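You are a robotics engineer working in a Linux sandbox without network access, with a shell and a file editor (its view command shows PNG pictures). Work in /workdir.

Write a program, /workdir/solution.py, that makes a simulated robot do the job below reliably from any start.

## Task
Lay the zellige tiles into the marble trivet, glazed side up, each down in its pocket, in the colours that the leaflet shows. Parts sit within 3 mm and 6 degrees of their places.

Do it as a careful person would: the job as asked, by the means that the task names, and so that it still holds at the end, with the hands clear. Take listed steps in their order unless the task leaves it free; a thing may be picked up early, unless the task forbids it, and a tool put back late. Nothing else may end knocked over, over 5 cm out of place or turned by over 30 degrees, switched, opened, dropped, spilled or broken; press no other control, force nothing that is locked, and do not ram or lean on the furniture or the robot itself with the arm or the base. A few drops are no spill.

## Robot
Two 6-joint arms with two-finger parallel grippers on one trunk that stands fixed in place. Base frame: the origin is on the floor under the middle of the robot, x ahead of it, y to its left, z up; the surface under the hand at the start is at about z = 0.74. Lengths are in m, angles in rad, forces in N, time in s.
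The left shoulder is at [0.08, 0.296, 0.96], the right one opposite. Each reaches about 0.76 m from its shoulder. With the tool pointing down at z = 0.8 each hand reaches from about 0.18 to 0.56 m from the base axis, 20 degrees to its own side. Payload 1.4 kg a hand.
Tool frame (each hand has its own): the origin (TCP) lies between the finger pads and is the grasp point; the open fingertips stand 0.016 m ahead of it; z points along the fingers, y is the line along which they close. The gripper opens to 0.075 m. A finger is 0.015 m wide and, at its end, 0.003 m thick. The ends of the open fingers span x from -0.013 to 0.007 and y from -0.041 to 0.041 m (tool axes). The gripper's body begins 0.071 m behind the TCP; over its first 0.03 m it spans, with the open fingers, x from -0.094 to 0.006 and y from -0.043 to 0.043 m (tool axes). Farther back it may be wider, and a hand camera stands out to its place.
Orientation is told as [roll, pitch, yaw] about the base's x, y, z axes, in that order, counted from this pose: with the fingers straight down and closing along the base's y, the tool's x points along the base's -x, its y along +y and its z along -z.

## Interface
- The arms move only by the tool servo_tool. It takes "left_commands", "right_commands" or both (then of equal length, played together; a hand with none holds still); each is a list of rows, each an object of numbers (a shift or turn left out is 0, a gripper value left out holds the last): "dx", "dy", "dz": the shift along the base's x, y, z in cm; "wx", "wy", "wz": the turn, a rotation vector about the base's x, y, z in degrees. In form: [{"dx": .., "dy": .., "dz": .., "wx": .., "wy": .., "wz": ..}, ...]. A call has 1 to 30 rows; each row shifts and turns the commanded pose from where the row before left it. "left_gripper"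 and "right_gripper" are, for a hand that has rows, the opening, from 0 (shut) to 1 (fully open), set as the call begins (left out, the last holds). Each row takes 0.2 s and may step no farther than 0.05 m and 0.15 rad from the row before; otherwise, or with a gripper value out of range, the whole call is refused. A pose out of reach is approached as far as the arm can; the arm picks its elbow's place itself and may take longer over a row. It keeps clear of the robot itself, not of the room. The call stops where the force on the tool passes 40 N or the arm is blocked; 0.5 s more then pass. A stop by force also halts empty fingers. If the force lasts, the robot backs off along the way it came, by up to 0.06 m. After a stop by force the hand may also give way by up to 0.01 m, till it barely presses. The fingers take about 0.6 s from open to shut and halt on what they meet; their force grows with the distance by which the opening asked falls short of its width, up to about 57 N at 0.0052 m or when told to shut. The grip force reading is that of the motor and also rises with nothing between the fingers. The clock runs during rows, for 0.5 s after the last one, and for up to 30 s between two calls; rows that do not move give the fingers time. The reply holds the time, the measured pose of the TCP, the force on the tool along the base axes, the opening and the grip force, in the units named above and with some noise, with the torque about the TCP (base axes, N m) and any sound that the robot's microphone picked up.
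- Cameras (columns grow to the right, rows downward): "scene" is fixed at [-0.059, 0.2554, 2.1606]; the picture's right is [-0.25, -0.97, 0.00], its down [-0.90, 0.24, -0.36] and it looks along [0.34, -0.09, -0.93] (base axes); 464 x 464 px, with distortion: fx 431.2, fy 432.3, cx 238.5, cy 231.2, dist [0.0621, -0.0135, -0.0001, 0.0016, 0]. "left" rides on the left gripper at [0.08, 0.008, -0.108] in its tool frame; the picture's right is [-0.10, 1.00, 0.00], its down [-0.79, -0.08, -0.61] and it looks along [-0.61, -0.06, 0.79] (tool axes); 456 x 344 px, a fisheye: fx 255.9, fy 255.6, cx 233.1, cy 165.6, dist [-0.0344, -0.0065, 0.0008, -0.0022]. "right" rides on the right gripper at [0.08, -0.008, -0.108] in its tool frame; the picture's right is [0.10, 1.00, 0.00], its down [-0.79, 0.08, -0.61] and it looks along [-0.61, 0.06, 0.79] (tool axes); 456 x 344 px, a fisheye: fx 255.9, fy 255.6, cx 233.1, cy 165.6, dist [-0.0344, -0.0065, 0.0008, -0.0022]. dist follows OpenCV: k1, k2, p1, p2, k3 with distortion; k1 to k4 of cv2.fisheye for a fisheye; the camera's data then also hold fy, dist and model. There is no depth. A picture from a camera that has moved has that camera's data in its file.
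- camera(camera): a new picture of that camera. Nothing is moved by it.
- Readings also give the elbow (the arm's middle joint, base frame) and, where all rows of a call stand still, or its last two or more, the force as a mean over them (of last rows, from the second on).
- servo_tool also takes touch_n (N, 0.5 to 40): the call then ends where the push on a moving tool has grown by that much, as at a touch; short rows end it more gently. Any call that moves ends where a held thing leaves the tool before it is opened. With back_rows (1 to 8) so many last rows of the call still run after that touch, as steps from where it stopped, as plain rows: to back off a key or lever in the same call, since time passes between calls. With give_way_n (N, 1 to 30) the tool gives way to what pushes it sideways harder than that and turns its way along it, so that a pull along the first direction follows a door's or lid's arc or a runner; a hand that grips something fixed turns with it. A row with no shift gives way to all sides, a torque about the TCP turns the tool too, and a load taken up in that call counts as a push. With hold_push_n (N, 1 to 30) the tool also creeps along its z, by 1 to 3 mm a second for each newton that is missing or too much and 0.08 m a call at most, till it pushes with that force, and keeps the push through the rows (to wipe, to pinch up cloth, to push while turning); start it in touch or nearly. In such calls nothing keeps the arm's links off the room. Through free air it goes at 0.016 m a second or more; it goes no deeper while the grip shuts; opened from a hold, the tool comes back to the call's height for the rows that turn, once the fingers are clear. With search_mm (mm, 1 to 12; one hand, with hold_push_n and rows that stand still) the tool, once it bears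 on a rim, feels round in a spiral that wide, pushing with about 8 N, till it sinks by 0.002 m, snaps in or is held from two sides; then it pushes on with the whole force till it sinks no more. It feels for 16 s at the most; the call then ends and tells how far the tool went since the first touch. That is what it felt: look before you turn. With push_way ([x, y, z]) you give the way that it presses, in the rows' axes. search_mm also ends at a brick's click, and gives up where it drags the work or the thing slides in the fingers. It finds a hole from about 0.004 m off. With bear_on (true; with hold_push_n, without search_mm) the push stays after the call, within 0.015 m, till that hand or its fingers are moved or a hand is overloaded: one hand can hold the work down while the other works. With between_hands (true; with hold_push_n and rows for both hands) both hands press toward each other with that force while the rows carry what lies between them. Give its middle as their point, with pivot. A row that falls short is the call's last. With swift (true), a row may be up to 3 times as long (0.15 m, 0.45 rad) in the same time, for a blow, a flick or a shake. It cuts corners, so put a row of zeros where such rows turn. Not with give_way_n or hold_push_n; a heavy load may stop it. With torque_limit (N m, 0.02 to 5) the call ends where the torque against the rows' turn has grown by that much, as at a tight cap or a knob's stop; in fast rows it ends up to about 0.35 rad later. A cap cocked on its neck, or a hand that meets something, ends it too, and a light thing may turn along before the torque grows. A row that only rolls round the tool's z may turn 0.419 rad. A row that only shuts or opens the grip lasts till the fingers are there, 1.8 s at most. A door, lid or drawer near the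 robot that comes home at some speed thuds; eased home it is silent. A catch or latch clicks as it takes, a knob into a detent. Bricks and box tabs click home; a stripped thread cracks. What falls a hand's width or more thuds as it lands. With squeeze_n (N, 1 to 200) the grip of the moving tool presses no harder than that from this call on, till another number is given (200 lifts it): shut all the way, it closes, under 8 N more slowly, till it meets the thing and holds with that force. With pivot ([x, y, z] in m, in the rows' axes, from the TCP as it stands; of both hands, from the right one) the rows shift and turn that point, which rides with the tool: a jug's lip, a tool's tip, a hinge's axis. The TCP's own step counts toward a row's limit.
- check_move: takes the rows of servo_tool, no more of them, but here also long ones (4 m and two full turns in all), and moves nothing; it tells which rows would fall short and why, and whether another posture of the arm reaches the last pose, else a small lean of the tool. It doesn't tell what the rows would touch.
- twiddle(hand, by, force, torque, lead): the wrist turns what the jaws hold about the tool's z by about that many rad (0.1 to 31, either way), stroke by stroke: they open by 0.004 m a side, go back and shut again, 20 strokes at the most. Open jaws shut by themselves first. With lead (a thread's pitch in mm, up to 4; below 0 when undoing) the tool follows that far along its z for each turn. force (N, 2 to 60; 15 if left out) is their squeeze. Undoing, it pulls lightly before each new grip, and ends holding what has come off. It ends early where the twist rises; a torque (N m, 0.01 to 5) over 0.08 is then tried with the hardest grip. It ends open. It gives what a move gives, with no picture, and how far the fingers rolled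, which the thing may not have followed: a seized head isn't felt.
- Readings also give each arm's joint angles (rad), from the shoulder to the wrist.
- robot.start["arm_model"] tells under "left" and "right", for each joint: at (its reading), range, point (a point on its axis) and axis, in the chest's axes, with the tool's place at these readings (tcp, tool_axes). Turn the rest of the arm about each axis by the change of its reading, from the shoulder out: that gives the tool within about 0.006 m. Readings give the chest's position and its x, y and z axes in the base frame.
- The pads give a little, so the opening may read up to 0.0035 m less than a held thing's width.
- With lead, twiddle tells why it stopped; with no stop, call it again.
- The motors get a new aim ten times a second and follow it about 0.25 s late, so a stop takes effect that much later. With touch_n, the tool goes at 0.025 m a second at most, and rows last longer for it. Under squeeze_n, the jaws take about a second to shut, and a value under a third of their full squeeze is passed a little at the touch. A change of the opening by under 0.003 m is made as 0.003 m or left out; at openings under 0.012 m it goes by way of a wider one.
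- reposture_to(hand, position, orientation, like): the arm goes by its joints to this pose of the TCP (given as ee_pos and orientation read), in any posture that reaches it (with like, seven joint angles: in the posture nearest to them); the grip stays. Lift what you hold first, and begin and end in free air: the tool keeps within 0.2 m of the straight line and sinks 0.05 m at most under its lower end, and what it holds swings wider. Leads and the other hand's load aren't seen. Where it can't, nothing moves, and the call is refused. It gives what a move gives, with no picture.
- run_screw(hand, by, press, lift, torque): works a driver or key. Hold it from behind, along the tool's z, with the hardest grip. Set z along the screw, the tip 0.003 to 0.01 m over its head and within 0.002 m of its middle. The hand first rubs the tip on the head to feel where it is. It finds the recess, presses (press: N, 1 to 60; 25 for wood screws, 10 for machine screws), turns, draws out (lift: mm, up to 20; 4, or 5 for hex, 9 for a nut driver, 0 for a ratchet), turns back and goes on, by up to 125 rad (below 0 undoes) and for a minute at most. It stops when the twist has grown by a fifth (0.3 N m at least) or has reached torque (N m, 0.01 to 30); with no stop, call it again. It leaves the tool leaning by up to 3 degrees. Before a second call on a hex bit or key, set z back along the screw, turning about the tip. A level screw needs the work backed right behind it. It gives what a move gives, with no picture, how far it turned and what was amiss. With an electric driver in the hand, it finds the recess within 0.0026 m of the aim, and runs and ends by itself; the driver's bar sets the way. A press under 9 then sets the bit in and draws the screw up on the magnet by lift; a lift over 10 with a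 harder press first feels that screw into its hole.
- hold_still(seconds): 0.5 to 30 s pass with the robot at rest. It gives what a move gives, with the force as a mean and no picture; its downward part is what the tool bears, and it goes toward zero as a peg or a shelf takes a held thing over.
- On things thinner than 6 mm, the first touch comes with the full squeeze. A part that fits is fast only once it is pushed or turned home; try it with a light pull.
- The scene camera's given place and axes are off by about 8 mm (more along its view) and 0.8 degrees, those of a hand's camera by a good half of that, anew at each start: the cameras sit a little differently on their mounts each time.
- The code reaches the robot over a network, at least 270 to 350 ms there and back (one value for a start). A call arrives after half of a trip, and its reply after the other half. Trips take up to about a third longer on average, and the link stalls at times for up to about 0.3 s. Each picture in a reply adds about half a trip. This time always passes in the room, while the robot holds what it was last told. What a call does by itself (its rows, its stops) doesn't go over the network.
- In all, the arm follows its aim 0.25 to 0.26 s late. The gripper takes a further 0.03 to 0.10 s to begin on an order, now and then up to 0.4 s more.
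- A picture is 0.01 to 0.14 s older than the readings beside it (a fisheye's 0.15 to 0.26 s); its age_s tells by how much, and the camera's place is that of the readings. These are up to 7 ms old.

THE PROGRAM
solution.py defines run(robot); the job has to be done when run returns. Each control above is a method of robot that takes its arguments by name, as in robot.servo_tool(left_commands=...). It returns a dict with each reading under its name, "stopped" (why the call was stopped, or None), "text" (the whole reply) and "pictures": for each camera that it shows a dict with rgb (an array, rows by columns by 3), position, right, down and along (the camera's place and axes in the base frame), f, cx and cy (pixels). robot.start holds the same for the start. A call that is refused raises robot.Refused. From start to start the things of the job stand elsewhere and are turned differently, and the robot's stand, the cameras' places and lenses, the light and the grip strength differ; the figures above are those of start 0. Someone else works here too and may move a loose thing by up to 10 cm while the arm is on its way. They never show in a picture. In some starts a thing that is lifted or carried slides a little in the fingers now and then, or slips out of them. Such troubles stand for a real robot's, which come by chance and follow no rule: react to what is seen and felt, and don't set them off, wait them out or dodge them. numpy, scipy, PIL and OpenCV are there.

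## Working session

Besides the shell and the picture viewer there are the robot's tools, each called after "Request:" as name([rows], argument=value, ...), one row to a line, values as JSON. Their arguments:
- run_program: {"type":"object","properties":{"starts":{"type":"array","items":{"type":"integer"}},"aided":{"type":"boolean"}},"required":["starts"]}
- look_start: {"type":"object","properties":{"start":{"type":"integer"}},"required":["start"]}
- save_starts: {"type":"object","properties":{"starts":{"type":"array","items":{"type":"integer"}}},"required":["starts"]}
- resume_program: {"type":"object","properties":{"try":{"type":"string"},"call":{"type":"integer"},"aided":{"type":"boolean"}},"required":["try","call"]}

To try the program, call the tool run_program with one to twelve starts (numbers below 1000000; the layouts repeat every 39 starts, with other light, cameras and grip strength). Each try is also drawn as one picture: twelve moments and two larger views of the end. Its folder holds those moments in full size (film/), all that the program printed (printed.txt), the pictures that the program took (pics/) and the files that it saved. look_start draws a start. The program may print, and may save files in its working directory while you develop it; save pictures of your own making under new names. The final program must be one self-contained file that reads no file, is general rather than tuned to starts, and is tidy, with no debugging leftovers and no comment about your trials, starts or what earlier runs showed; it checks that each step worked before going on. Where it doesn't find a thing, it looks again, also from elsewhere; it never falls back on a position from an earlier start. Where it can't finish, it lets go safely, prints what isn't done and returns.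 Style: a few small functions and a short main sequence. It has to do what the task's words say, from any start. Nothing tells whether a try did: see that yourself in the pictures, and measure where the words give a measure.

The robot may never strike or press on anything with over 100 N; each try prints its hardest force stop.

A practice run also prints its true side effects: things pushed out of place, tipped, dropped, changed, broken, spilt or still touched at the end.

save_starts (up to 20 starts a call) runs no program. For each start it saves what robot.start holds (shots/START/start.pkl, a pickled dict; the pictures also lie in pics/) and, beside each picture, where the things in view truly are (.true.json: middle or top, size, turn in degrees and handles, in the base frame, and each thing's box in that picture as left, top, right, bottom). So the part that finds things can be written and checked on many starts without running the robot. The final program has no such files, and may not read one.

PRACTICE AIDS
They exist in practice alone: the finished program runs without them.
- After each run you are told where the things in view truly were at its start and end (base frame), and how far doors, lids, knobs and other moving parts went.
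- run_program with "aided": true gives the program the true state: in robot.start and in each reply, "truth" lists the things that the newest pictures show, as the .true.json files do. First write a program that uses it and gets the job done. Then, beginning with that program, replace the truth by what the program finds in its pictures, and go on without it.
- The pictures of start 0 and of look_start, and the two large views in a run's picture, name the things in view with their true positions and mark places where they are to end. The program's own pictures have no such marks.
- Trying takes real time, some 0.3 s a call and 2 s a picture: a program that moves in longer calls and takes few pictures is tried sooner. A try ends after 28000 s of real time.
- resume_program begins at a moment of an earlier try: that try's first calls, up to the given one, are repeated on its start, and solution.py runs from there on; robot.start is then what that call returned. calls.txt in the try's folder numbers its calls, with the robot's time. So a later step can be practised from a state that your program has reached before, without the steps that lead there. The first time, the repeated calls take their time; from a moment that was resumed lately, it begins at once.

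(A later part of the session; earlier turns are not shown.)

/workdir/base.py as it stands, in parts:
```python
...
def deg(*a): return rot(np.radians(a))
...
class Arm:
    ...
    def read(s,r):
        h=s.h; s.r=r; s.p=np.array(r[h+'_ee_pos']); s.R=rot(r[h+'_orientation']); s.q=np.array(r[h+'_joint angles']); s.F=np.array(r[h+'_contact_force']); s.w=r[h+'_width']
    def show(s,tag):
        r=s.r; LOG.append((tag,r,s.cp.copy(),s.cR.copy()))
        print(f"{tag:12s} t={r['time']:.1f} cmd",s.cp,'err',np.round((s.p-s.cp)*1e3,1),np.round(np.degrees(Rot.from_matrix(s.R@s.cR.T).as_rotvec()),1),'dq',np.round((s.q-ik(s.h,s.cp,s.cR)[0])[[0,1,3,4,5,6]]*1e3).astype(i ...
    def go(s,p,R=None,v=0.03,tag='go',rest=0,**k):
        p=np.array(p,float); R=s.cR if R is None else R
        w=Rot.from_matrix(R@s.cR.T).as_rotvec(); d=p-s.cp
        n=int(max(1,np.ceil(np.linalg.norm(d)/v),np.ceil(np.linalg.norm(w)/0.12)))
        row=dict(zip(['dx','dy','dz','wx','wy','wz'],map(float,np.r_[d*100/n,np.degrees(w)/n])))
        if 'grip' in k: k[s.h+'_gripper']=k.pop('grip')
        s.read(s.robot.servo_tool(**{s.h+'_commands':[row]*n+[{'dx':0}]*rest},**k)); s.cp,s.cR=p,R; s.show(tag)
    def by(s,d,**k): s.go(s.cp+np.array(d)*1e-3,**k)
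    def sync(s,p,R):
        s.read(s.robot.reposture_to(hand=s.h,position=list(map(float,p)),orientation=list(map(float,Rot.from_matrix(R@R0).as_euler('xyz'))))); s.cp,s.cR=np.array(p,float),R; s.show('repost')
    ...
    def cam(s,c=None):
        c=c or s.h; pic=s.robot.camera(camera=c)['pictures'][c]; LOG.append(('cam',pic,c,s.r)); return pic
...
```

View /workdir/v/a.png

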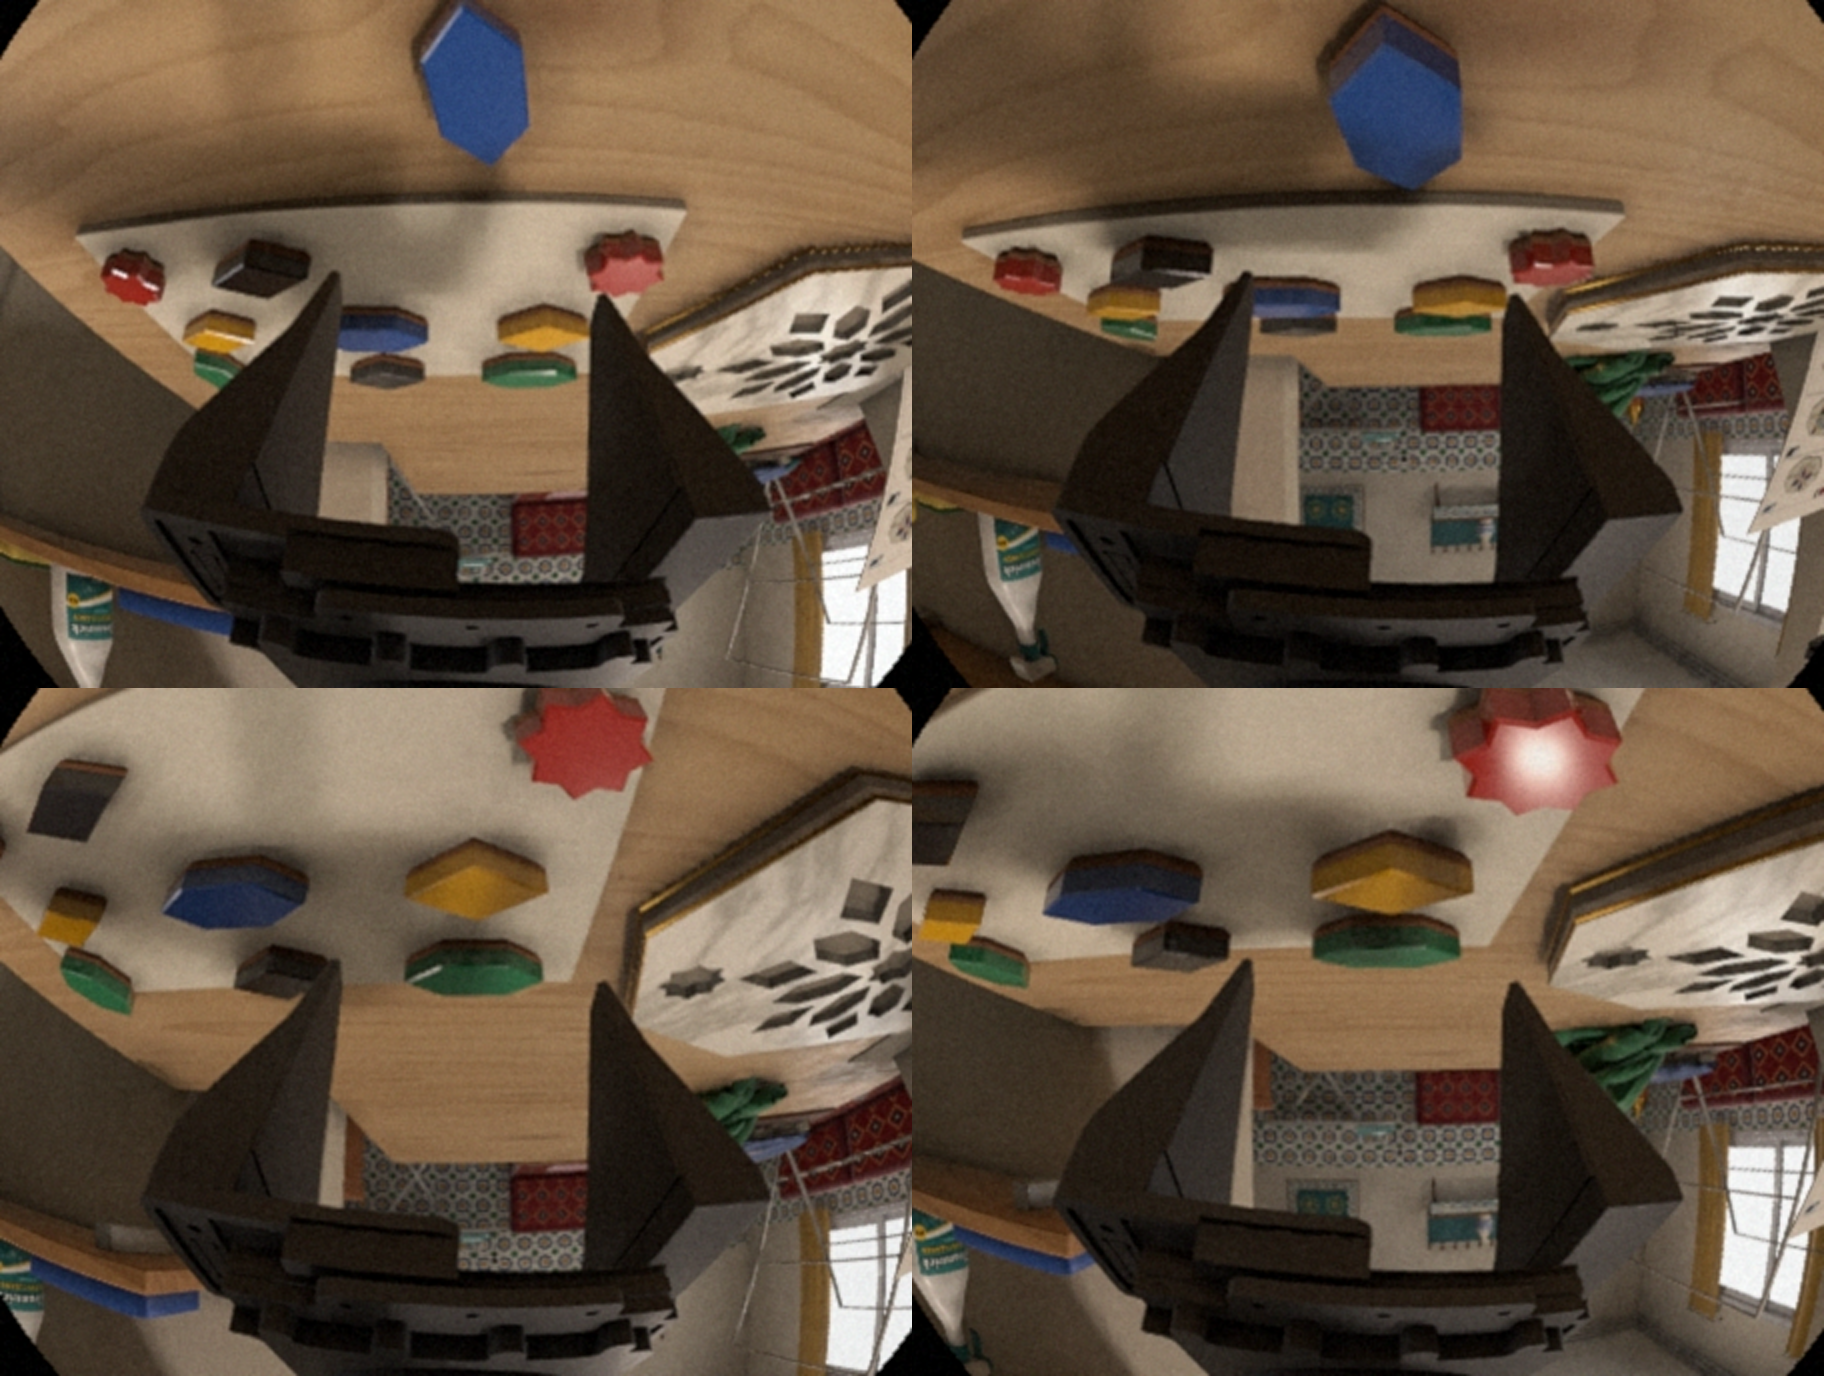

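```bash
cd /workdir; cat > e.py <<'E'
def main(robot):
    L=Arm(robot,'left'); R=Arm(robot,'right')
    # loose petal at 0.301,-0.182 yaw 9
    R.go([0.301,-0.182,0.85],deg(0,0,9),grip=0.75,rest=4); R.cam()
    R.go([0.301,-0.182,0.80],rest=4); R.cam()
    R.go([0.301,-0.182,0.775],rest=4); R.cam()
    R.go([0.301,-0.182,0.763],rest=4,v=0.005); R.cam()
    R.by([0,0,0],grip=0,squeeze_n=15,rest=6); R.cam(); print(R.r['right_finger_force'])
    R.go([0.301,-0.182,0.80],rest=3); R.cam()
    R.go([0.36,-0.02,0.93],deg(0,0,0),rest=3); R.cam()
    # left camera looks toward -y
    L.go([0.36,0.20,1.0],deg(0,0,0))
    Rl=Rot.from_euler('z',-90,degrees=True).as_matrix()@deg(0,-40,0)
    L.go([0.36,0.12,0.92],Rl,rest=4); L.cam()
    L.go([0.36,0.07,0.90],Rl,rest=4); L.cam()
    L.go([0.36,0.12,0.92],Rl,rest=4)
    R.go([0.36,-0.02,0.93],deg(30,0,0),rest=3); L.cam()
    R.go([0.36,-0.02,0.93],deg(60,0,0),rest=3); L.cam(); L.cam('scene')
    R.go([0.301,-0.182,0.85],deg(0,0,9),rest=3)
    R.go([0.301,-0.182,0.766],rest=3); R.by([0,0,-10],touch_n=4,v=0.002); R.by([0,0,0],grip=0.7,rest=3); R.go([0.301,-0.182,0.9]); R.go([0.30,-0.35,0.95],deg(0,0,0))
    L.go([0.40,0.13,0.95],deg(0,0,0))
    # fingers into the near petal pocket, pull
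    L.go([0.452,0.142,0.82],deg(0,0,0),grip=0,squeeze_n=200,rest=4); L.cam()
    L.go([0.452,0.142,0.785],rest=4); L.cam()
    L.by([0,0,-25],touch_n=8,v=0.002); L.cam()
    L.sync(L.p+[0,0,0.002],L.cR)
    L.by([0,0,-8],rest=2); L.cam()
    for i in range(6): L.by([-20,0,0],v=0.005); L.cam()
    L.by([10,0,50]); L.cam('scene')
E
cat base.py e.py > solution.py
```

```text
(no output)
```

Request:
run_program(starts=[0])

```text
start 0: the program ran to its end; ended at 83 s after 55 calls; force stops 0; side effects: none; picture: runs/007_start0/film.png
truly, at the start (base frame, m): marble trivet middle [0.51, 0.13, 0.75], turned -78.0 degrees; large star tile middle [0.465, 0.511, 0.756], turned 96.0 degrees; petal tile middle [0.373, 0.588, 0.756], turned -47.0 degrees; diamond tile middle [0.412, 0.413, 0.756], turned -95.0 degrees; petal tile middle [0.533, 0.6, 0.756], turned -90.0 degrees; diamond tile middle [0.533, -0.24, 0.756], turned -87.0 degrees; petal tile middle [0.296, 0.409, 0.748], turned 50.0 degrees; diamond tile middle [0.465, -0.14, 0.756], turned -87.0 degrees; petal tile middle [0.533, 0.4, 0.756], turned -93.0 degrees; diamond tile middle [0.465, 0.6, 0.756], turned -87.0 degrees; petal tile middle [0.465, -0.24, 0.756], turned -93.0 degrees; diamond tile middle [0.465, -0.34, 0.756], turned -90.0 degrees; petal tile middle [0.533, -0.14, 0.756], turned -90.0 degrees; diamond tile middle [0.465, 0.4, 0.756], turned -90.0 degrees; petal tile middle [0.301, -0.182, 0.748], turned -171.0 degrees; diamond tile middle [0.533, 0.5, 0.756], turned -87.0 degrees
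truly, at the end (base frame, m): marble trivet middle [0.509, 0.129, 0.75], turned -78.0 degrees; large star tile middle [0.465, 0.511, 0.756], turned 96.0 degrees; petal tile middle [0.373, 0.588, 0.756], turned -47.0 degrees; diamond tile middle [0.412, 0.413, 0.756], turned -95.0 degrees; petal tile middle [0.533, 0.6, 0.756], turned -90.0 degrees; diamond tile middle [0.533, -0.24, 0.756], turned -87.0 degrees; petal tile middle [0.296, 0.409, 0.748], turned 50.0 degrees; diamond tile middle [0.465, -0.14, 0.756], turned -87.0 degrees; petal tile middle [0.533, 0.4, 0.756], turned -93.0 degrees; diamond tile middle [0.465, 0.6, 0.756], turned -87.0 degrees; petal tile middle [0.465, -0.24, 0.756], turned -93.0 degrees; diamond tile middle [0.465, -0.34, 0.756], turned -90.0 degrees; petal tile middle [0.533, -0.14, 0.756], turned -90.0 degrees; diamond tile middle [0.465, 0.4, 0.756], turned -90.0 degrees; petal tile middle [0.3, -0.183, 0.748], turned -179.0 degrees; diamond tile middle [0.533, 0.5, 0.756], turned -87.0 degrees
uch as was asked; the commanded pose now lies on the row's line, as far along as the tool got
go           t=47.1 cmd [ 0.301 -0.182  0.756] err [-1.6  0.3  7.8] [ 0.4  0.3 -0.3] dq [ -2 -25  -3  29  -7   3] F [ 0.9  1.  -0.7] w 0.0524 
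go           t=49.0 cmd [ 0.301 -0.182  0.9  ] err [4.7 2.3 4.7] [ 0.8 -0.9 -0.1] dq [ -4  -4 -16   1  -7  -2] F [ 0.4  0.7 -0.6] w 0.0524 
go           t=51.0 cmd [ 0.3  -0.35  0.95] err [ 3.4 -0.5  6.3] [-0.3 -0.6 -1. ] dq [ -1   1 -26  16   3  17] F [-2.5  0.6 -1.3] w 0.0524 
go           t=54.8 cmd [0.4  0.13 0.95] err [ 5.5 -1.9  0. ] [-0.8 -0.8 -1. ] dq [ -3   9 -15 -10  -7 -19] F [-4.5  1.7 -1.1] w 0.075 
go           t=57.4 cmd [0.452 0.142 0.82 ] err [ 0.3 -1.3  3. ] [0.1 0.6 0.7] dq [  1  12 -31  32  -2  12] F [-4.7  2.4 -1.1] w 0.0 
go           t=59.8 cmd [0.452 0.142 0.785] err [ 1.4 -0.9  3. ] [0.1 0.4 0.6] dq [ -1   9 -28  28  -2  10] F [-0.3 -0.6  2. ] w 0.0 
go           t=64.2 cmd [0.452 0.142 0.76 ] err [ 1.9 -0.1  8.1] [-0.   0.5  0.7] dq [ -4  -1 -32  42  -4  10] F [-4.9  0.7  1.8] w 0.0 stopped in row 13 (left hand): the force on the tool changed by as much as was asked; the commanded pose now lies on the row's line, as far along as the tool got
repost       t=65.6 cmd [0.4539 0.1419 0.7701] err [-0.9 -0.3 -1.7] [-0.1  0.2  0.6] dq [ 0  3  1 -1 -4 10] F [ 4.9 -2.5 -0.1] w 0.0 
go           t=67.0 cmd [0.4539 0.1419 0.7621] err [-1.  -0.6  4.8] [-0.   0.4  0.6] dq [ 0 -5 -8 18 -4 10] F [-4.   1.1  7.9] w 0.0 
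go           t=69.3 cmd [0.4339 0.1419 0.7621] err [14.7 -1.7  4.8] [-0.8 -3.2  0.1] dq [ -6 -12  -7 -39   7  -4] F [ 4.9  0.3 12. ] w 0.0 
go           t=71.5 cmd [0.4139 0.1419 0.7621] err [31.8 -2.2  4.3] [-0.3 -7.3 -0.4] dq [ -4 -13 -13 -97  40 -15] F [ 9.4  1.  12.1] w 0.0 
go           t=73.8 cmd [0.3939 0.1419 0.7621] err [37.8 -4.7  4. ] [-0.5 -8.8 -0.3] dq [  -3  -12  -16 -118   49  -12] F [ 8.   1.1 12.1] w 0.0 
go           t=76.0 cmd [0.3739 0.1419 0.7621] err [47.6 -5.4  3.1] [ -0.9 -11.    0.3] dq [  -9  -12  -15 -157   61  -11] F [11.9  1.7  8.5] w 0.0 
go           t=78.3 cmd [0.3539 0.1419 0.7621] err [65.9 -6.   3. ] [ -0.2 -15.2   0.5] dq [ -10   -6  -22 -217  108  -16] F [16.3  1.9  4.7] w 0.0 
go           t=80.5 cmd [0.3339 0.1419 0.7621] err [84.  -6.3  2.8] [  0.1 -19.6   1.2] dq [ -15   -2  -20 -288  150  -19] F [22.1  4.3 -0.9] w 0.0 
go           t=82.2 cmd [0.3439 0.1419 0.8121] err [ 5.  -2.1 -4.1] [-0.  -1.5 -0.3] dq [  5   4   7 -36  12   0] F [ 0.2  0.3 -1.4] w 0.0
```

```bash
cd /workdir; head -22 runs/007_start0/printed.txt | cut -c1-200; python3 -c "
import pickle,cv2,numpy as np
L=pickle.load(open('runs/007_start0/log.pkl','rb'))
ims=[e[1]['rgb'][...,::-1] for e in L if e[0]=='cam']
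ims=[ims[i] for i in [2,3,5,7,8,9,10,14,20]]
ims=[cv2.resize(i[:344,:456],None,fx=1.45,fy=1.45,interpolation=cv2.INTER_CUBIC) for i in ims]
cv2.imwrite('v/a.png',np.vstack([np.hstack(ims[i:i+3]) for i in (0,3,6)]))
"
```

```text
go           t=3.3 cmd [ 0.301 -0.182  0.85 ] err [-2.9 -0.3  0.3] [0.2 0.4 0.3] dq [ 0 -5  6  3 -7 -6] F [-2.6 -1.2  0.4] w 0.056 
go           t=5.7 cmd [ 0.301 -0.182  0.8  ] err [-1.9  1.3  1.4] [0.2 0.3 0.3] dq [ 3 -6  1  6 -7 -2] F [-0.5 -0.6  0.9] w 0.056 
go           t=8.0 cmd [ 0.301 -0.182  0.775] err [-2.1  0.4  1.6] [0.2 0.3 0.2] dq [ 1 -8  4  7 -7 -2] F [-0.3  0.   0.7] w 0.056 
go           t=10.6 cmd [ 0.301 -0.182  0.763] err [-1.   0.3  1.7] [ 0.3  0.2 -0. ] dq [-2 -7  2  7 -7 -2] F [-0.3  0.4  1.6] w 0.056 
go           t=15.1 cmd [ 0.301 -0.182  0.763] err [0.2 1.2 1.1] [0.3 0.2 0.1] dq [ 0 -1 -3  5 -5 -2] F [-0.7  0.3  1.4] w 0.0297 
15.2
go           t=17.3 cmd [ 0.301 -0.182  0.8  ] err [-0.6  0.8 -1.3] [ 0.3 -0.1  0.2] dq [ 0  0  5 -8 -5 -4] F [ 0.1  0.9 -2.1] w 0.0297 
go           t=20.8 cmd [ 0.36 -0.02  0.93] err [0.9 0.2 1.2] [ 0.4 -0.2  0.4] dq [-2 -4  0 -4 -4 -9] F [-5.1 -3.6 -1.8] w 0.0297 
go           t=22.8 cmd [0.36 0.2  1.  ] err [ 1.8 -0.2 -0.4] [-0.2 -0.9 -0.7] dq [  1  -8  11 -19   0 -11] F [-2.6  1.4 -1. ] w 0.075 
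go           t=27.4 cmd [0.36 0.12 0.92] err [-1.2  2.2  0.8] [0.4 0.6 0.5] dq [-3 -1 -5 14  5  7] F [-1.7  0.8  0.2] w 0.075 
go           t=29.9 cmd [0.36 0.07 0.9 ] err [-1.6  0.3  1.3] [-0.3  0.5 -0.5] dq [ -4   1  -7  17 -14  -9] F [-2.8  1.7 -0.8] w 0.075 
go           t=32.3 cmd [0.36 0.12 0.92] err [ 1.4  0.  -0.6] [0.3 0.2 0.6] dq [ 0  6 -5 -1  7 12] F [ 0.6 -0.9 -1.6] w 0.075 
go           t=34.7 cmd [ 0.36 -0.02  0.93] err [-0.3 -2.9 -3.3] [-1.   0.3 -0.6] dq [-2  2  5  2 14  6] F [3.9 2.1 0.1] w 0.0297 
go           t=37.6 cmd [ 0.36 -0.02  0.93] err [ 0.8 -1.7 -2.4] [-1.1 -0.2 -0.1] dq [ -1   1  -6  19  19 -15] F [0.9 0.4 0.8] w 0.0297 
go           t=41.7 cmd [ 0.301 -0.182  0.85 ] err [ 1.   1.2 -0.9] [ 0.5  0.1 -0.3] dq [-2  6 -4 -4 -9  3] F [ 2.3  0.8 -1.7] w 0.0297 
go           t=43.7 cmd [ 0.301 -0.182  0.766] err [-0.6  1.1  1.6] [ 0.4  0.2 -0.3] dq [ 0 -5  0  5 -7  5] F [-0.6 -0.8  1.3] w 0.0297 
go           t=45.4 cmd [ 0.301 -0.182  0.756] err [-0.8  0.2  7.7] [ 0.4  0.3 -0.5] dq [ -4 -23  -5  31  -9   3] F [-1.8 -0.5  0.7] w 0.0294 stopped in row 4 (right hand): the force on the tool chang
go           t=47.1 cmd [ 0.301 -0.182  0.756] err [-1.6  0.3  7.8] [ 0.4  0.3 -0.3] dq [ -2 -25  -3  29  -7   3] F [ 0.9  1.  -0.7] w 0.0524 
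go           t=49.0 cmd [ 0.301 -0.182  0.9  ] err [4.7 2.3 4.7] [ 0.8 -0.9 -0.1] dq [ -4  -4 -16   1  -7  -2] F [ 0.4  0.7 -0.6] w 0.0524 
go           t=51.0 cmd [ 0.3  -0.35  0.95] err [ 3.4 -0.5  6.3] [-0.3 -0.6 -1. ] dq [ -1   1 -26  16   3  17] F [-2.5  0.6 -1.3] w 0.0524 
go           t=54.8 cmd [0.4  0.13 0.95] err [ 5.5 -1.9  0. ] [-0.8 -0.8 -1. ] dq [ -3   9 -15 -10  -7 -19] F [-4.5  1.7 -1.1] w 0.075 
go           t=57.4 cmd [0.452 0.142 0.82 ] err [ 0.3 -1.3  3. ] [0.1 0.6 0.7] dq [  1  12 -31  32  -2  12] F [-4.7  2.4 -1.1] w 0.0 
```

View /workdir/v/a.png

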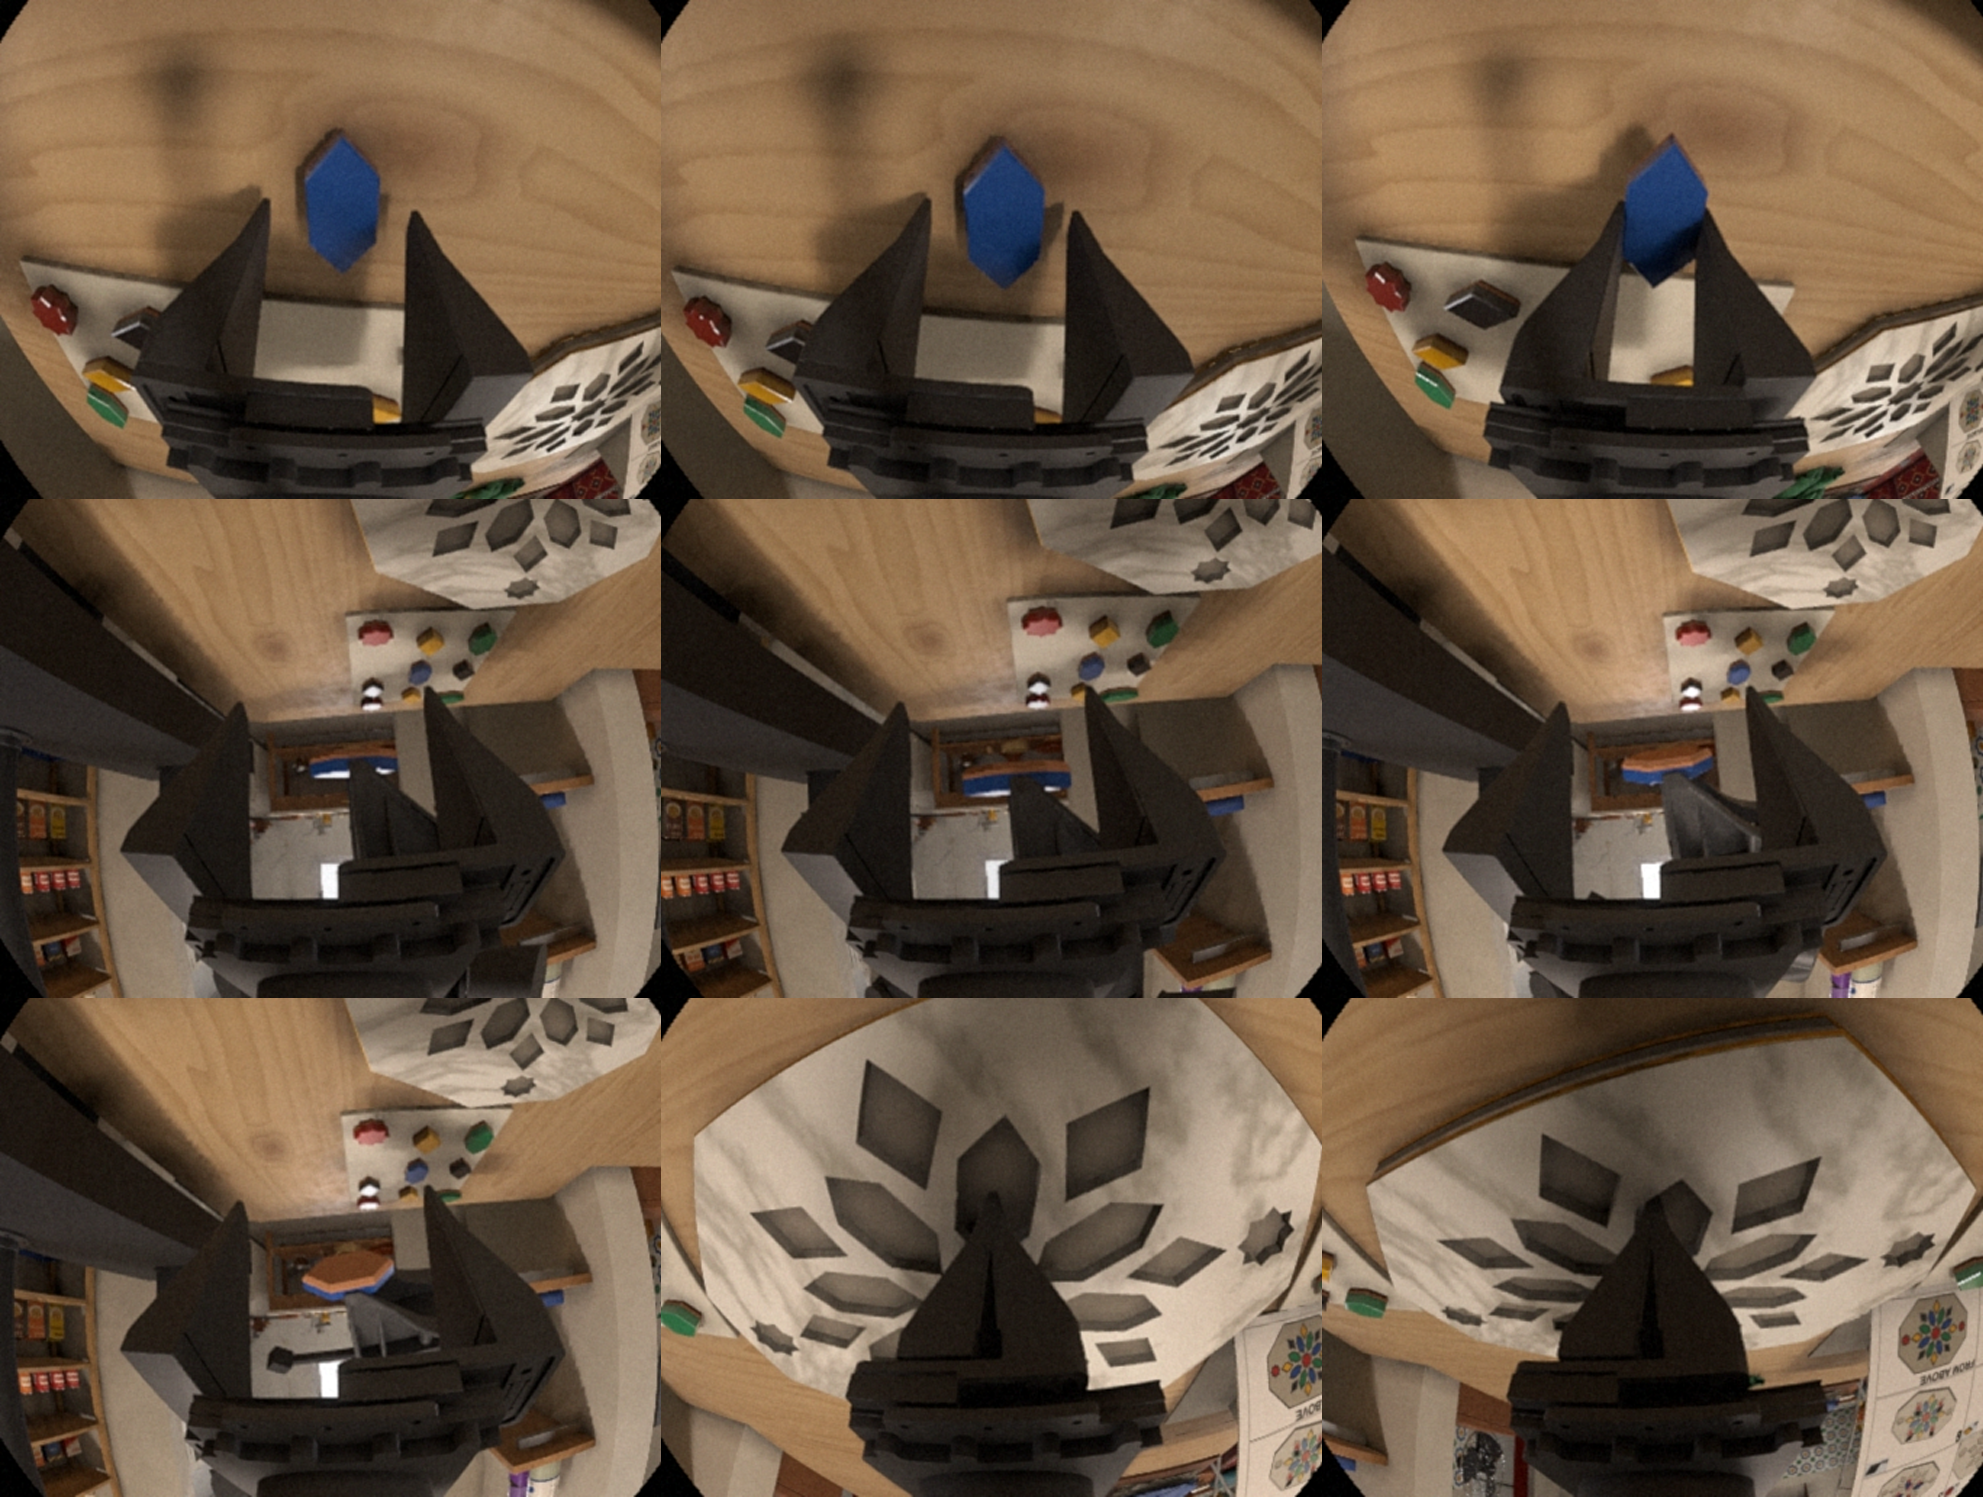

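```bash
cd /workdir; python3 -c "
import pickle,cv2,numpy as np
L=pickle.load(open('runs/007_start0/log.pkl','rb'))
ims=[e[1]['rgb'][...,::-1] for e in L if e[0]=='cam']
c=[ims[8][165:235,195:315],ims[9][160:230,195:315],ims[10][160:230,195:315],ims[5][85:205,190:310][20:90]]
c=[cv2.resize((255*(i/255.)**0.7).astype('uint8'),None,fx=7,fy=7,interpolation=cv2.INTER_CUBIC) for i in c]
cv2.imwrite('v/a.png',np.vstack([np.hstack(c[:2]),np.hstack(c[2:])]))
"
```

```text
(no output)
```

View /workdir/v/a.png

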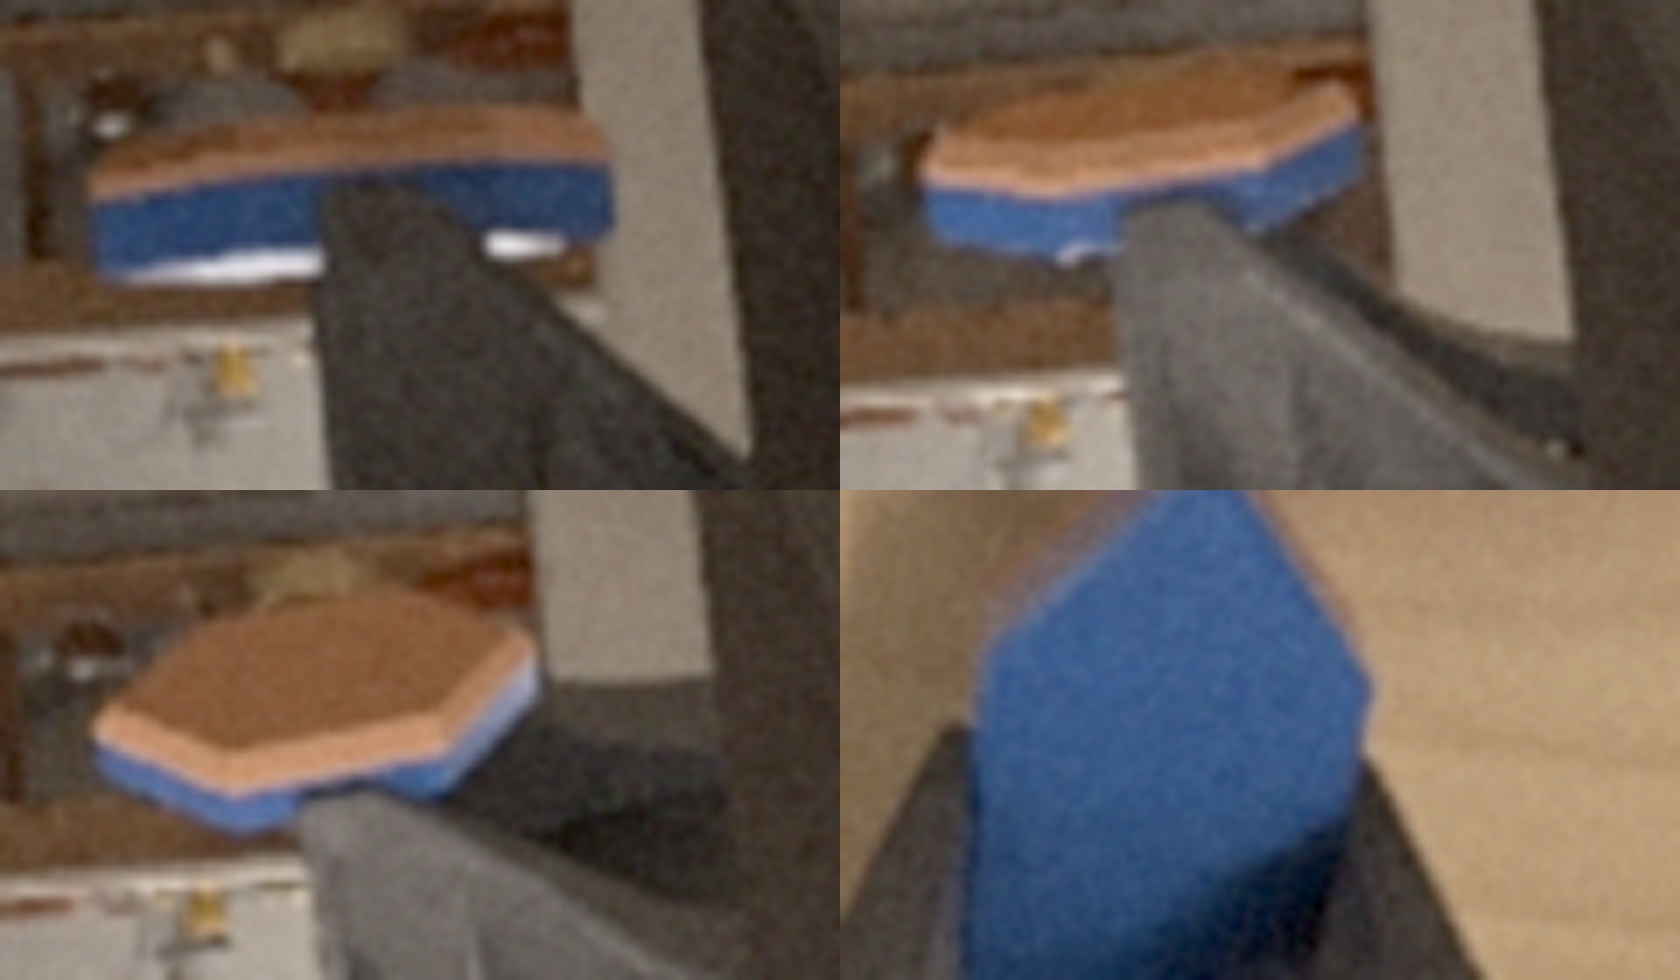

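```bash
cd /workdir; cat > e.py <<'E'
def main(robot):
    L=Arm(robot,'left')
    Rd=deg(0,-15,0)
    L.go([0.452,0.142,0.82],Rd,grip=0,rest=4)
    L.go([0.452,0.142,0.785],rest=2)
    L.by([0,0,-25],touch_n=6,v=0.002)
    L.sync(L.p+[0,0,0.002],L.cR); z=L.cp[2]-0.002
    L.by([0,0,-5],rest=2); L.cam()
    for i in range(16):
        e=Rot.from_matrix(Rd@L.R.T).as_rotvec()
        L.go(L.cp+[-0.02,0,0],Rot.from_rotvec(e*0.8).as_matrix()@L.cR,v=0.005); print(L.p,L.q,L.r['left_torque'])
        if i%3==2: L.cam()
        if L.r['stopped'] or L.p[0]<0.34: break
    L.go(L.p,L.R,v=0.02)
    L.by([10,0,50]); L.cam('scene')
E
cat base.py e.py > solution.py
```

```text
(no output)
```

Request:
run_program(starts=[0])

```text
start 0: the program ran to its end; ended at 32 s after 21 calls; force stops 1, the hardest at 54 N; side effects: none; picture: runs/008_start0/film.png
truly, at the start (base frame, m): marble trivet middle [0.51, 0.13, 0.75], turned -78.0 degrees; large star tile middle [0.465, 0.511, 0.756], turned 96.0 degrees; petal tile middle [0.373, 0.588, 0.756], turned -47.0 degrees; diamond tile middle [0.412, 0.413, 0.756], turned -95.0 degrees; petal tile middle [0.533, 0.6, 0.756], turned -90.0 degrees; diamond tile middle [0.533, -0.24, 0.756], turned -87.0 degrees; petal tile middle [0.296, 0.409, 0.748], turned 50.0 degrees; diamond tile middle [0.465, -0.14, 0.756], turned -87.0 degrees; petal tile middle [0.533, 0.4, 0.756], turned -93.0 degrees; diamond tile middle [0.465, 0.6, 0.756], turned -87.0 degrees; petal tile middle [0.465, -0.24, 0.756], turned -93.0 degrees; diamond tile middle [0.465, -0.34, 0.756], turned -90.0 degrees; petal tile middle [0.533, -0.14, 0.756], turned -90.0 degrees; diamond tile middle [0.465, 0.4, 0.756], turned -90.0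 degrees; petal tile middle [0.301, -0.182, 0.748], turned -171.0 degrees; diamond tile middle [0.533, 0.5, 0.756], turned -87.0 degrees
truly, at the end (base frame, m): marble trivet middle [0.51, 0.13, 0.75], turned -78.0 degrees; large star tile middle [0.465, 0.511, 0.756], turned 96.0 degrees; petal tile middle [0.373, 0.588, 0.756], turned -47.0 degrees; diamond tile middle [0.412, 0.413, 0.756], turned -95.0 degrees; petal tile middle [0.533, 0.6, 0.756], turned -90.0 degrees; diamond tile middle [0.533, -0.24, 0.756], turned -87.0 degrees; petal tile middle [0.296, 0.409, 0.748], turned 50.0 degrees; diamond tile middle [0.465, -0.14, 0.756], turned -87.0 degrees; petal tile middle [0.533, 0.4, 0.756], turned -93.0 degrees; diamond tile middle [0.465, 0.6, 0.756], turned -87.0 degrees; petal tile middle [0.465, -0.24, 0.756], turned -93.0 degrees; diamond tile middle [0.465, -0.34, 0.756], turned -90.0 degrees; petal tile middle [0.533, -0.14, 0.756], turned -90.0 degrees; diamond tile middle [0.465, 0.4, 0.756], turned -90.0 degrees; petal tile middle [0.301, -0.182, 0.748], turned -171.0 degrees; diamond tile middle [0.533, 0.5, 0.756], turned -87.0 degrees
.682 0.    1.791 0.372 1.698 0.384] [0.01, 0.01, -0.03]
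go           t=14.9 cmd [0.4103 0.1426 0.7645] err [19.2 -2.3  2.5] [-0.3 -4.4 -0.2] dq [ -3  -1  -6 -66  22 -12] F [ 5.3 -0.5  2.9] w 0.0 
[0.4295 0.1403 0.767 ] [0.412 0.656 0.    1.836 0.379 1.682 0.4  ] [0.01, -0.11, -0.03]
go           t=16.7 cmd [0.3903 0.1426 0.7645] err [30.7 -2.7  2.8] [-0.4 -6.9  0.2] dq [  -8    2  -11 -107   42  -13] F [ 9.6 -0.6 -0.8] w 0.0 
[0.421  0.1399 0.7673] [0.426 0.623 0.    1.895 0.335 1.698 0.417] [-0.01, 0.01, -0.02]
go           t=18.9 cmd [0.3703 0.1426 0.7645] err [47.2 -2.4  4.5] [  0.5 -11.1   0.9] dq [  -7   -1   -9 -162   89  -12] F [13.   2.3 -2.4] w 0.0 
[0.4175 0.1402 0.769 ] [0.442 0.595 0.    1.943 0.297 1.731 0.429] [0.05, -0.02, -0.01]
go           t=20.7 cmd [0.3503 0.1426 0.7645] err [65.  -2.3  4. ] [  0.8 -15.6   1.4] dq [ -11   -2   -7 -230  129  -12] F [18.6  3.5 -4.3] w 0.0 
[0.4153 0.1403 0.7685] [0.445 0.585 0.    1.967 0.271 1.731 0.429] [0.03, -0.04, -0.02]
go           t=22.5 cmd [0.3303 0.1426 0.7645] err [82.  -2.1  2.4] [  1.2 -19.6   1.8] dq [ -16   -3  -11 -283  168  -13] F [22.7  5.4 -2.6] w 0.0 
[0.4123 0.1405 0.7669] [0.447 0.585 0.    1.976 0.269 1.73  0.428] [0.07, -0.09, 0.08]
go           t=24.8 cmd [0.3103 0.1426 0.7645] err [97.3  0.   3.1] [  2.2 -23.1   1.1] dq [ -21  -12  -23 -314  210  -29] F [23.4  7.4  4.3] w 0.0 
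[0.4076 0.1426 0.7676] [0.45  0.576 0.    1.984 0.279 1.733 0.412] [0.01, -0.27, 0.07]
go           t=26.6 cmd [0.2903 0.1426 0.7645] err [115.5   0.2   2. ] [  2.9 -27.6   0.7] dq [ -23  -17  -27 -367  256  -41] F [27.4  7.6  9.7] w 0.0 
[0.4058 0.1428 0.7665] [0.452 0.564 0.    2.016 0.244 1.733 0.41 ] [0.05, -0.21, -0.01]
go           t=28.2 cmd [0.2703 0.1426 0.7645] err [145.2   0.7   5.9] [  4.  -34.3   0.7] dq [ -31  -30  -52 -427  323  -50] F [3.4 0.8 2.8] w 0.0 stopped in row 5 (left hand): the arm was blocked (hand on something outside); the commanded pose is now the measured one
[0.4155 0.1433 0.7704] [0.449 0.557 0.    2.014 0.215 1.754 0.41 ] [-0.04, 0.01, 0.03]
go           t=30.6 cmd [0.4155 0.1433 0.7704] err [22.4  2.2 -4.4] [ 2.5 -4.8 -2.8] dq [  0  38 -17 -92  51 -78] F [-3.1  0.4  9.8] w 0.0 stopped in row 5 (left hand): the force on the tool passed its limit at 54 N (the readings are from after the stop); the commanded pose is now the measured one
go           t=31.8 cmd [0.4255 0.1433 0.8204] err [12.   2.3 -6.2] [ 1.8 -2.8 -1.8] dq [  1  23   4 -67  35 -47] F [ 1.2 -0.8 -1.6] w 0.0
```

```bash
cd /workdir; cat > e.py <<'E'
def both(A,P,Rs,n,**k):
    cmd={}
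    for a,p,R in zip(A,P,Rs):
        w=Rot.from_matrix(R@a.cR.T).as_rotvec(); d=p-a.cp
        cmd[a.h+'_commands']=[dict(zip(['dx','dy','dz','wx','wy','wz'],map(float,np.r_[d*100/n,np.degrees(w)/n])))]*n
    r=A[0].robot.servo_tool(**cmd,**k)
    for a,p,R in zip(A,P,Rs): a.read(r); a.cp,a.cR=p,R; a.show(a.h)
def main(robot):
    L=Arm(robot,'left'); R=Arm(robot,'right'); A=[L,R]
    Rd=[deg(0,-10,0),deg(0,-25,20)]
    for a,p,Q in zip(A,[(0.479,0.277),(0.536,-0.017)],Rd):
        a.go([*p,0.83],Q,grip=0,rest=2)
        a.go([*p,0.785],rest=2)
        a.by([0,0,-25],touch_n=6,v=0.002)
        a.sync(a.p+[0,0,0.002],a.cR)
        a.by([0,0,-4],rest=2); a.cam()
    x0=L.p[0]
    for i in range(16):
        both(A,[a.cp+[-0.015,0,0] for a in A],[Rot.from_rotvec(Rot.from_matrix(Q@a.R.T).as_rotvec()*0.8).as_matrix()@a.cR for a,Q in zip(A,Rd)],3)
        print(L.p,R.p)
        if i%4==3: L.cam()
        if L.r['stopped'] or L.p[0]<x0-0.11: break
    if not L.r['stopped']: both(A,[a.p+[0.004,0,0] for a in A],[a.R for a in A],15)
    both(A,[a.cp+[0.003,0,0.05] for a in A],[a.cR for a in A],5); L.cam('scene')
E
cat base.py e.py > solution.py
```

```text
(no output)
```

Request:
run_program(starts=[0])

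```text
start 0: the program ran to its end; ended at 54 s after 35 calls; force stops 1, the hardest at 45 N; side effects: none; picture: runs/009_start0/film.png
truly, at the start (base frame, m): marble trivet middle [0.51, 0.13, 0.75], turned -78.0 degrees; large star tile middle [0.465, 0.511, 0.756], turned 96.0 degrees; petal tile middle [0.373, 0.588, 0.756], turned -47.0 degrees; diamond tile middle [0.412, 0.413, 0.756], turned -95.0 degrees; petal tile middle [0.533, 0.6, 0.756], turned -90.0 degrees; diamond tile middle [0.533, -0.24, 0.756], turned -87.0 degrees; petal tile middle [0.296, 0.409, 0.748], turned 50.0 degrees; diamond tile middle [0.465, -0.14, 0.756], turned -87.0 degrees; petal tile middle [0.533, 0.4, 0.756], turned -93.0 degrees; diamond tile middle [0.465, 0.6, 0.756], turned -87.0 degrees; petal tile middle [0.465, -0.24, 0.756], turned -93.0 degrees; diamond tile middle [0.465, -0.34, 0.756], turned -90.0 degrees; petal tile middle [0.533, -0.14, 0.756], turned -90.0 degrees; diamond tile middle [0.465, 0.4, 0.756], turned -90.0 degrees; petal tile middle [0.301, -0.182, 0.748], turned -171.0 degrees; diamond tile middle [0.533, 0.5, 0.756], turned -87.0 degrees
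truly, at the end (base frame, m): marble trivet middle [0.509, 0.13, 0.75], turned -78.0 degrees; large star tile middle [0.465, 0.511, 0.756], turned 96.0 degrees; petal tile middle [0.373, 0.588, 0.756], turned -47.0 degrees; diamond tile middle [0.412, 0.413, 0.756], turned -95.0 degrees; petal tile middle [0.533, 0.6, 0.756], turned -90.0 degrees; diamond tile middle [0.533, -0.24, 0.756], turned -87.0 degrees; petal tile middle [0.296, 0.409, 0.748], turned 50.0 degrees; diamond tile middle [0.465, -0.14, 0.756], turned -87.0 degrees; petal tile middle [0.533, 0.4, 0.756], turned -93.0 degrees; diamond tile middle [0.465, 0.6, 0.756], turned -87.0 degrees; petal tile middle [0.465, -0.24, 0.756], turned -93.0 degrees; diamond tile middle [0.465, -0.34, 0.756], turned -90.0 degrees; petal tile middle [0.533, -0.14, 0.756], turned -90.0 degrees; diamond tile middle [0.465, 0.4, 0.756], turned -90.0 degrees; petal tile middle [0.301, -0.182, 0.748], turned -171.0 degrees; diamond tile middle [0.533, 0.5, 0.756], turned -87.0 degrees
-4  -80  -73 -491   48   -5] F [8.5 1.  3.8] w 0.0 
right        t=41.4 cmd [ 0.3562 -0.0172  0.7722] err [21.2  6.8  6.2] [ 1.9 -4.4  0.4] dq [-13  -2  -7 -76  21 -28] F [ 3.1  1.9 -1.6] w 0.0 
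[0.4575 0.2755 0.768 ] [ 0.3774 -0.0104  0.7784]
left         t=43.2 cmd [0.2832 0.2764 0.7655] err [171.3  -0.3   1.4] [  0.5 -39.7  -0.3] dq [  -5  -92  -87 -512   52   -4] F [10.9  0.   4. ] w 0.0 
right        t=43.2 cmd [ 0.3412 -0.0172  0.7722] err [20.8  7.3  6.4] [ 1.8 -4.7  0.3] dq [ -9  -5  -3 -75  30 -25] F [ 2.3  2.  -1.6] w 0.0 
[0.4545 0.2761 0.7669] [ 0.362  -0.0099  0.7786]
left         t=44.8 cmd [0.2682 0.2764 0.7655] err [185.   -1.1   0.6] [  0.4 -42.8  -0.3] dq [  -4 -105 -103 -537   57   -3] F [14.9  1.8  8.5] w 0.0 
right        t=44.8 cmd [ 0.3262 -0.0172  0.7722] err [21.9  7.1  6.1] [ 1.9 -4.9  0.1] dq [-11  -4  -1 -81  33 -27] F [ 4.1  2.  -1.5] w 0.0 
[0.4532 0.2753 0.7661] [ 0.3481 -0.0101  0.7783]
left         t=46.1 cmd [0.2532 0.2764 0.7655] err [198.8  -1.1  -0.2] [  0.4 -45.8  -0.4] dq [  -6 -120 -119 -557   62   -3] F [19.7  1.  12.5] w 0.0 
right        t=46.1 cmd [ 0.3112 -0.0172  0.7722] err [21.2  7.   6.4] [ 1.9 -4.9  0.1] dq [-12  -8   2 -82  36 -28] F [ 2.3  2.7 -1.6] w 0.0 
[0.452  0.2753 0.7653] [ 0.3324 -0.0102  0.7786]
left         t=47.6 cmd [0.2382 0.2764 0.7655] err [212.6  -1.1  -1.2] [  0.5 -49.2  -0.5] dq [  -7 -141 -133 -583   66   -4] F [20.4  0.9 17.3] w 0.0 
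right        t=47.6 cmd [ 0.2962 -0.0172  0.7722] err [21.4  6.6  5.4] [ 1.8 -4.8  0.2] dq [-14  -6   3 -80  37 -30] F [ 2.4  2.9 -2.7] w 0.0 
[0.4508 0.2753 0.7643] [ 0.3176 -0.0106  0.7776]
left         t=51.4 cmd [0.4548 0.2753 0.7643] err [15.   1.5  2.3] [ 0.6 -3.5  0. ] dq [ -1  -2  -3 -58  14  -4] F [1.6 0.2 5.4] w 0.0 stopped in row 14 (left hand): the force on the tool passed its limit at 45 N (the readings are from after the stop); the commanded pose is now the measured one
right        t=51.4 cmd [ 0.3216 -0.0106  0.7776] err [14.5  6.6  5.9] [ 2.  -3.7 -0.3] dq [ -6  -8   7 -70  25 -10] F [0.8 0.9 0.6] w 0.0 stopped in row 14 (left hand): the force on the tool passed its limit at 45 N (the readings are from after the stop); the commanded pose is now the measured one
left         t=53.2 cmd [0.4578 0.2753 0.8143] err [10.4  1.6 -4.1] [ 0.5 -2.7 -0. ] dq [ -1   6  14 -66  14  -4] F [ 0.5  0.6 -1.8] w 0.0 
right        t=53.2 cmd [ 0.3246 -0.0106  0.8276] err [15.2  7.6  3.9] [ 2.2 -3.9 -0.6] dq [ -5  -3   9 -82  26  -6] F [-0.2  0.6 -2.7] w 0.0
```

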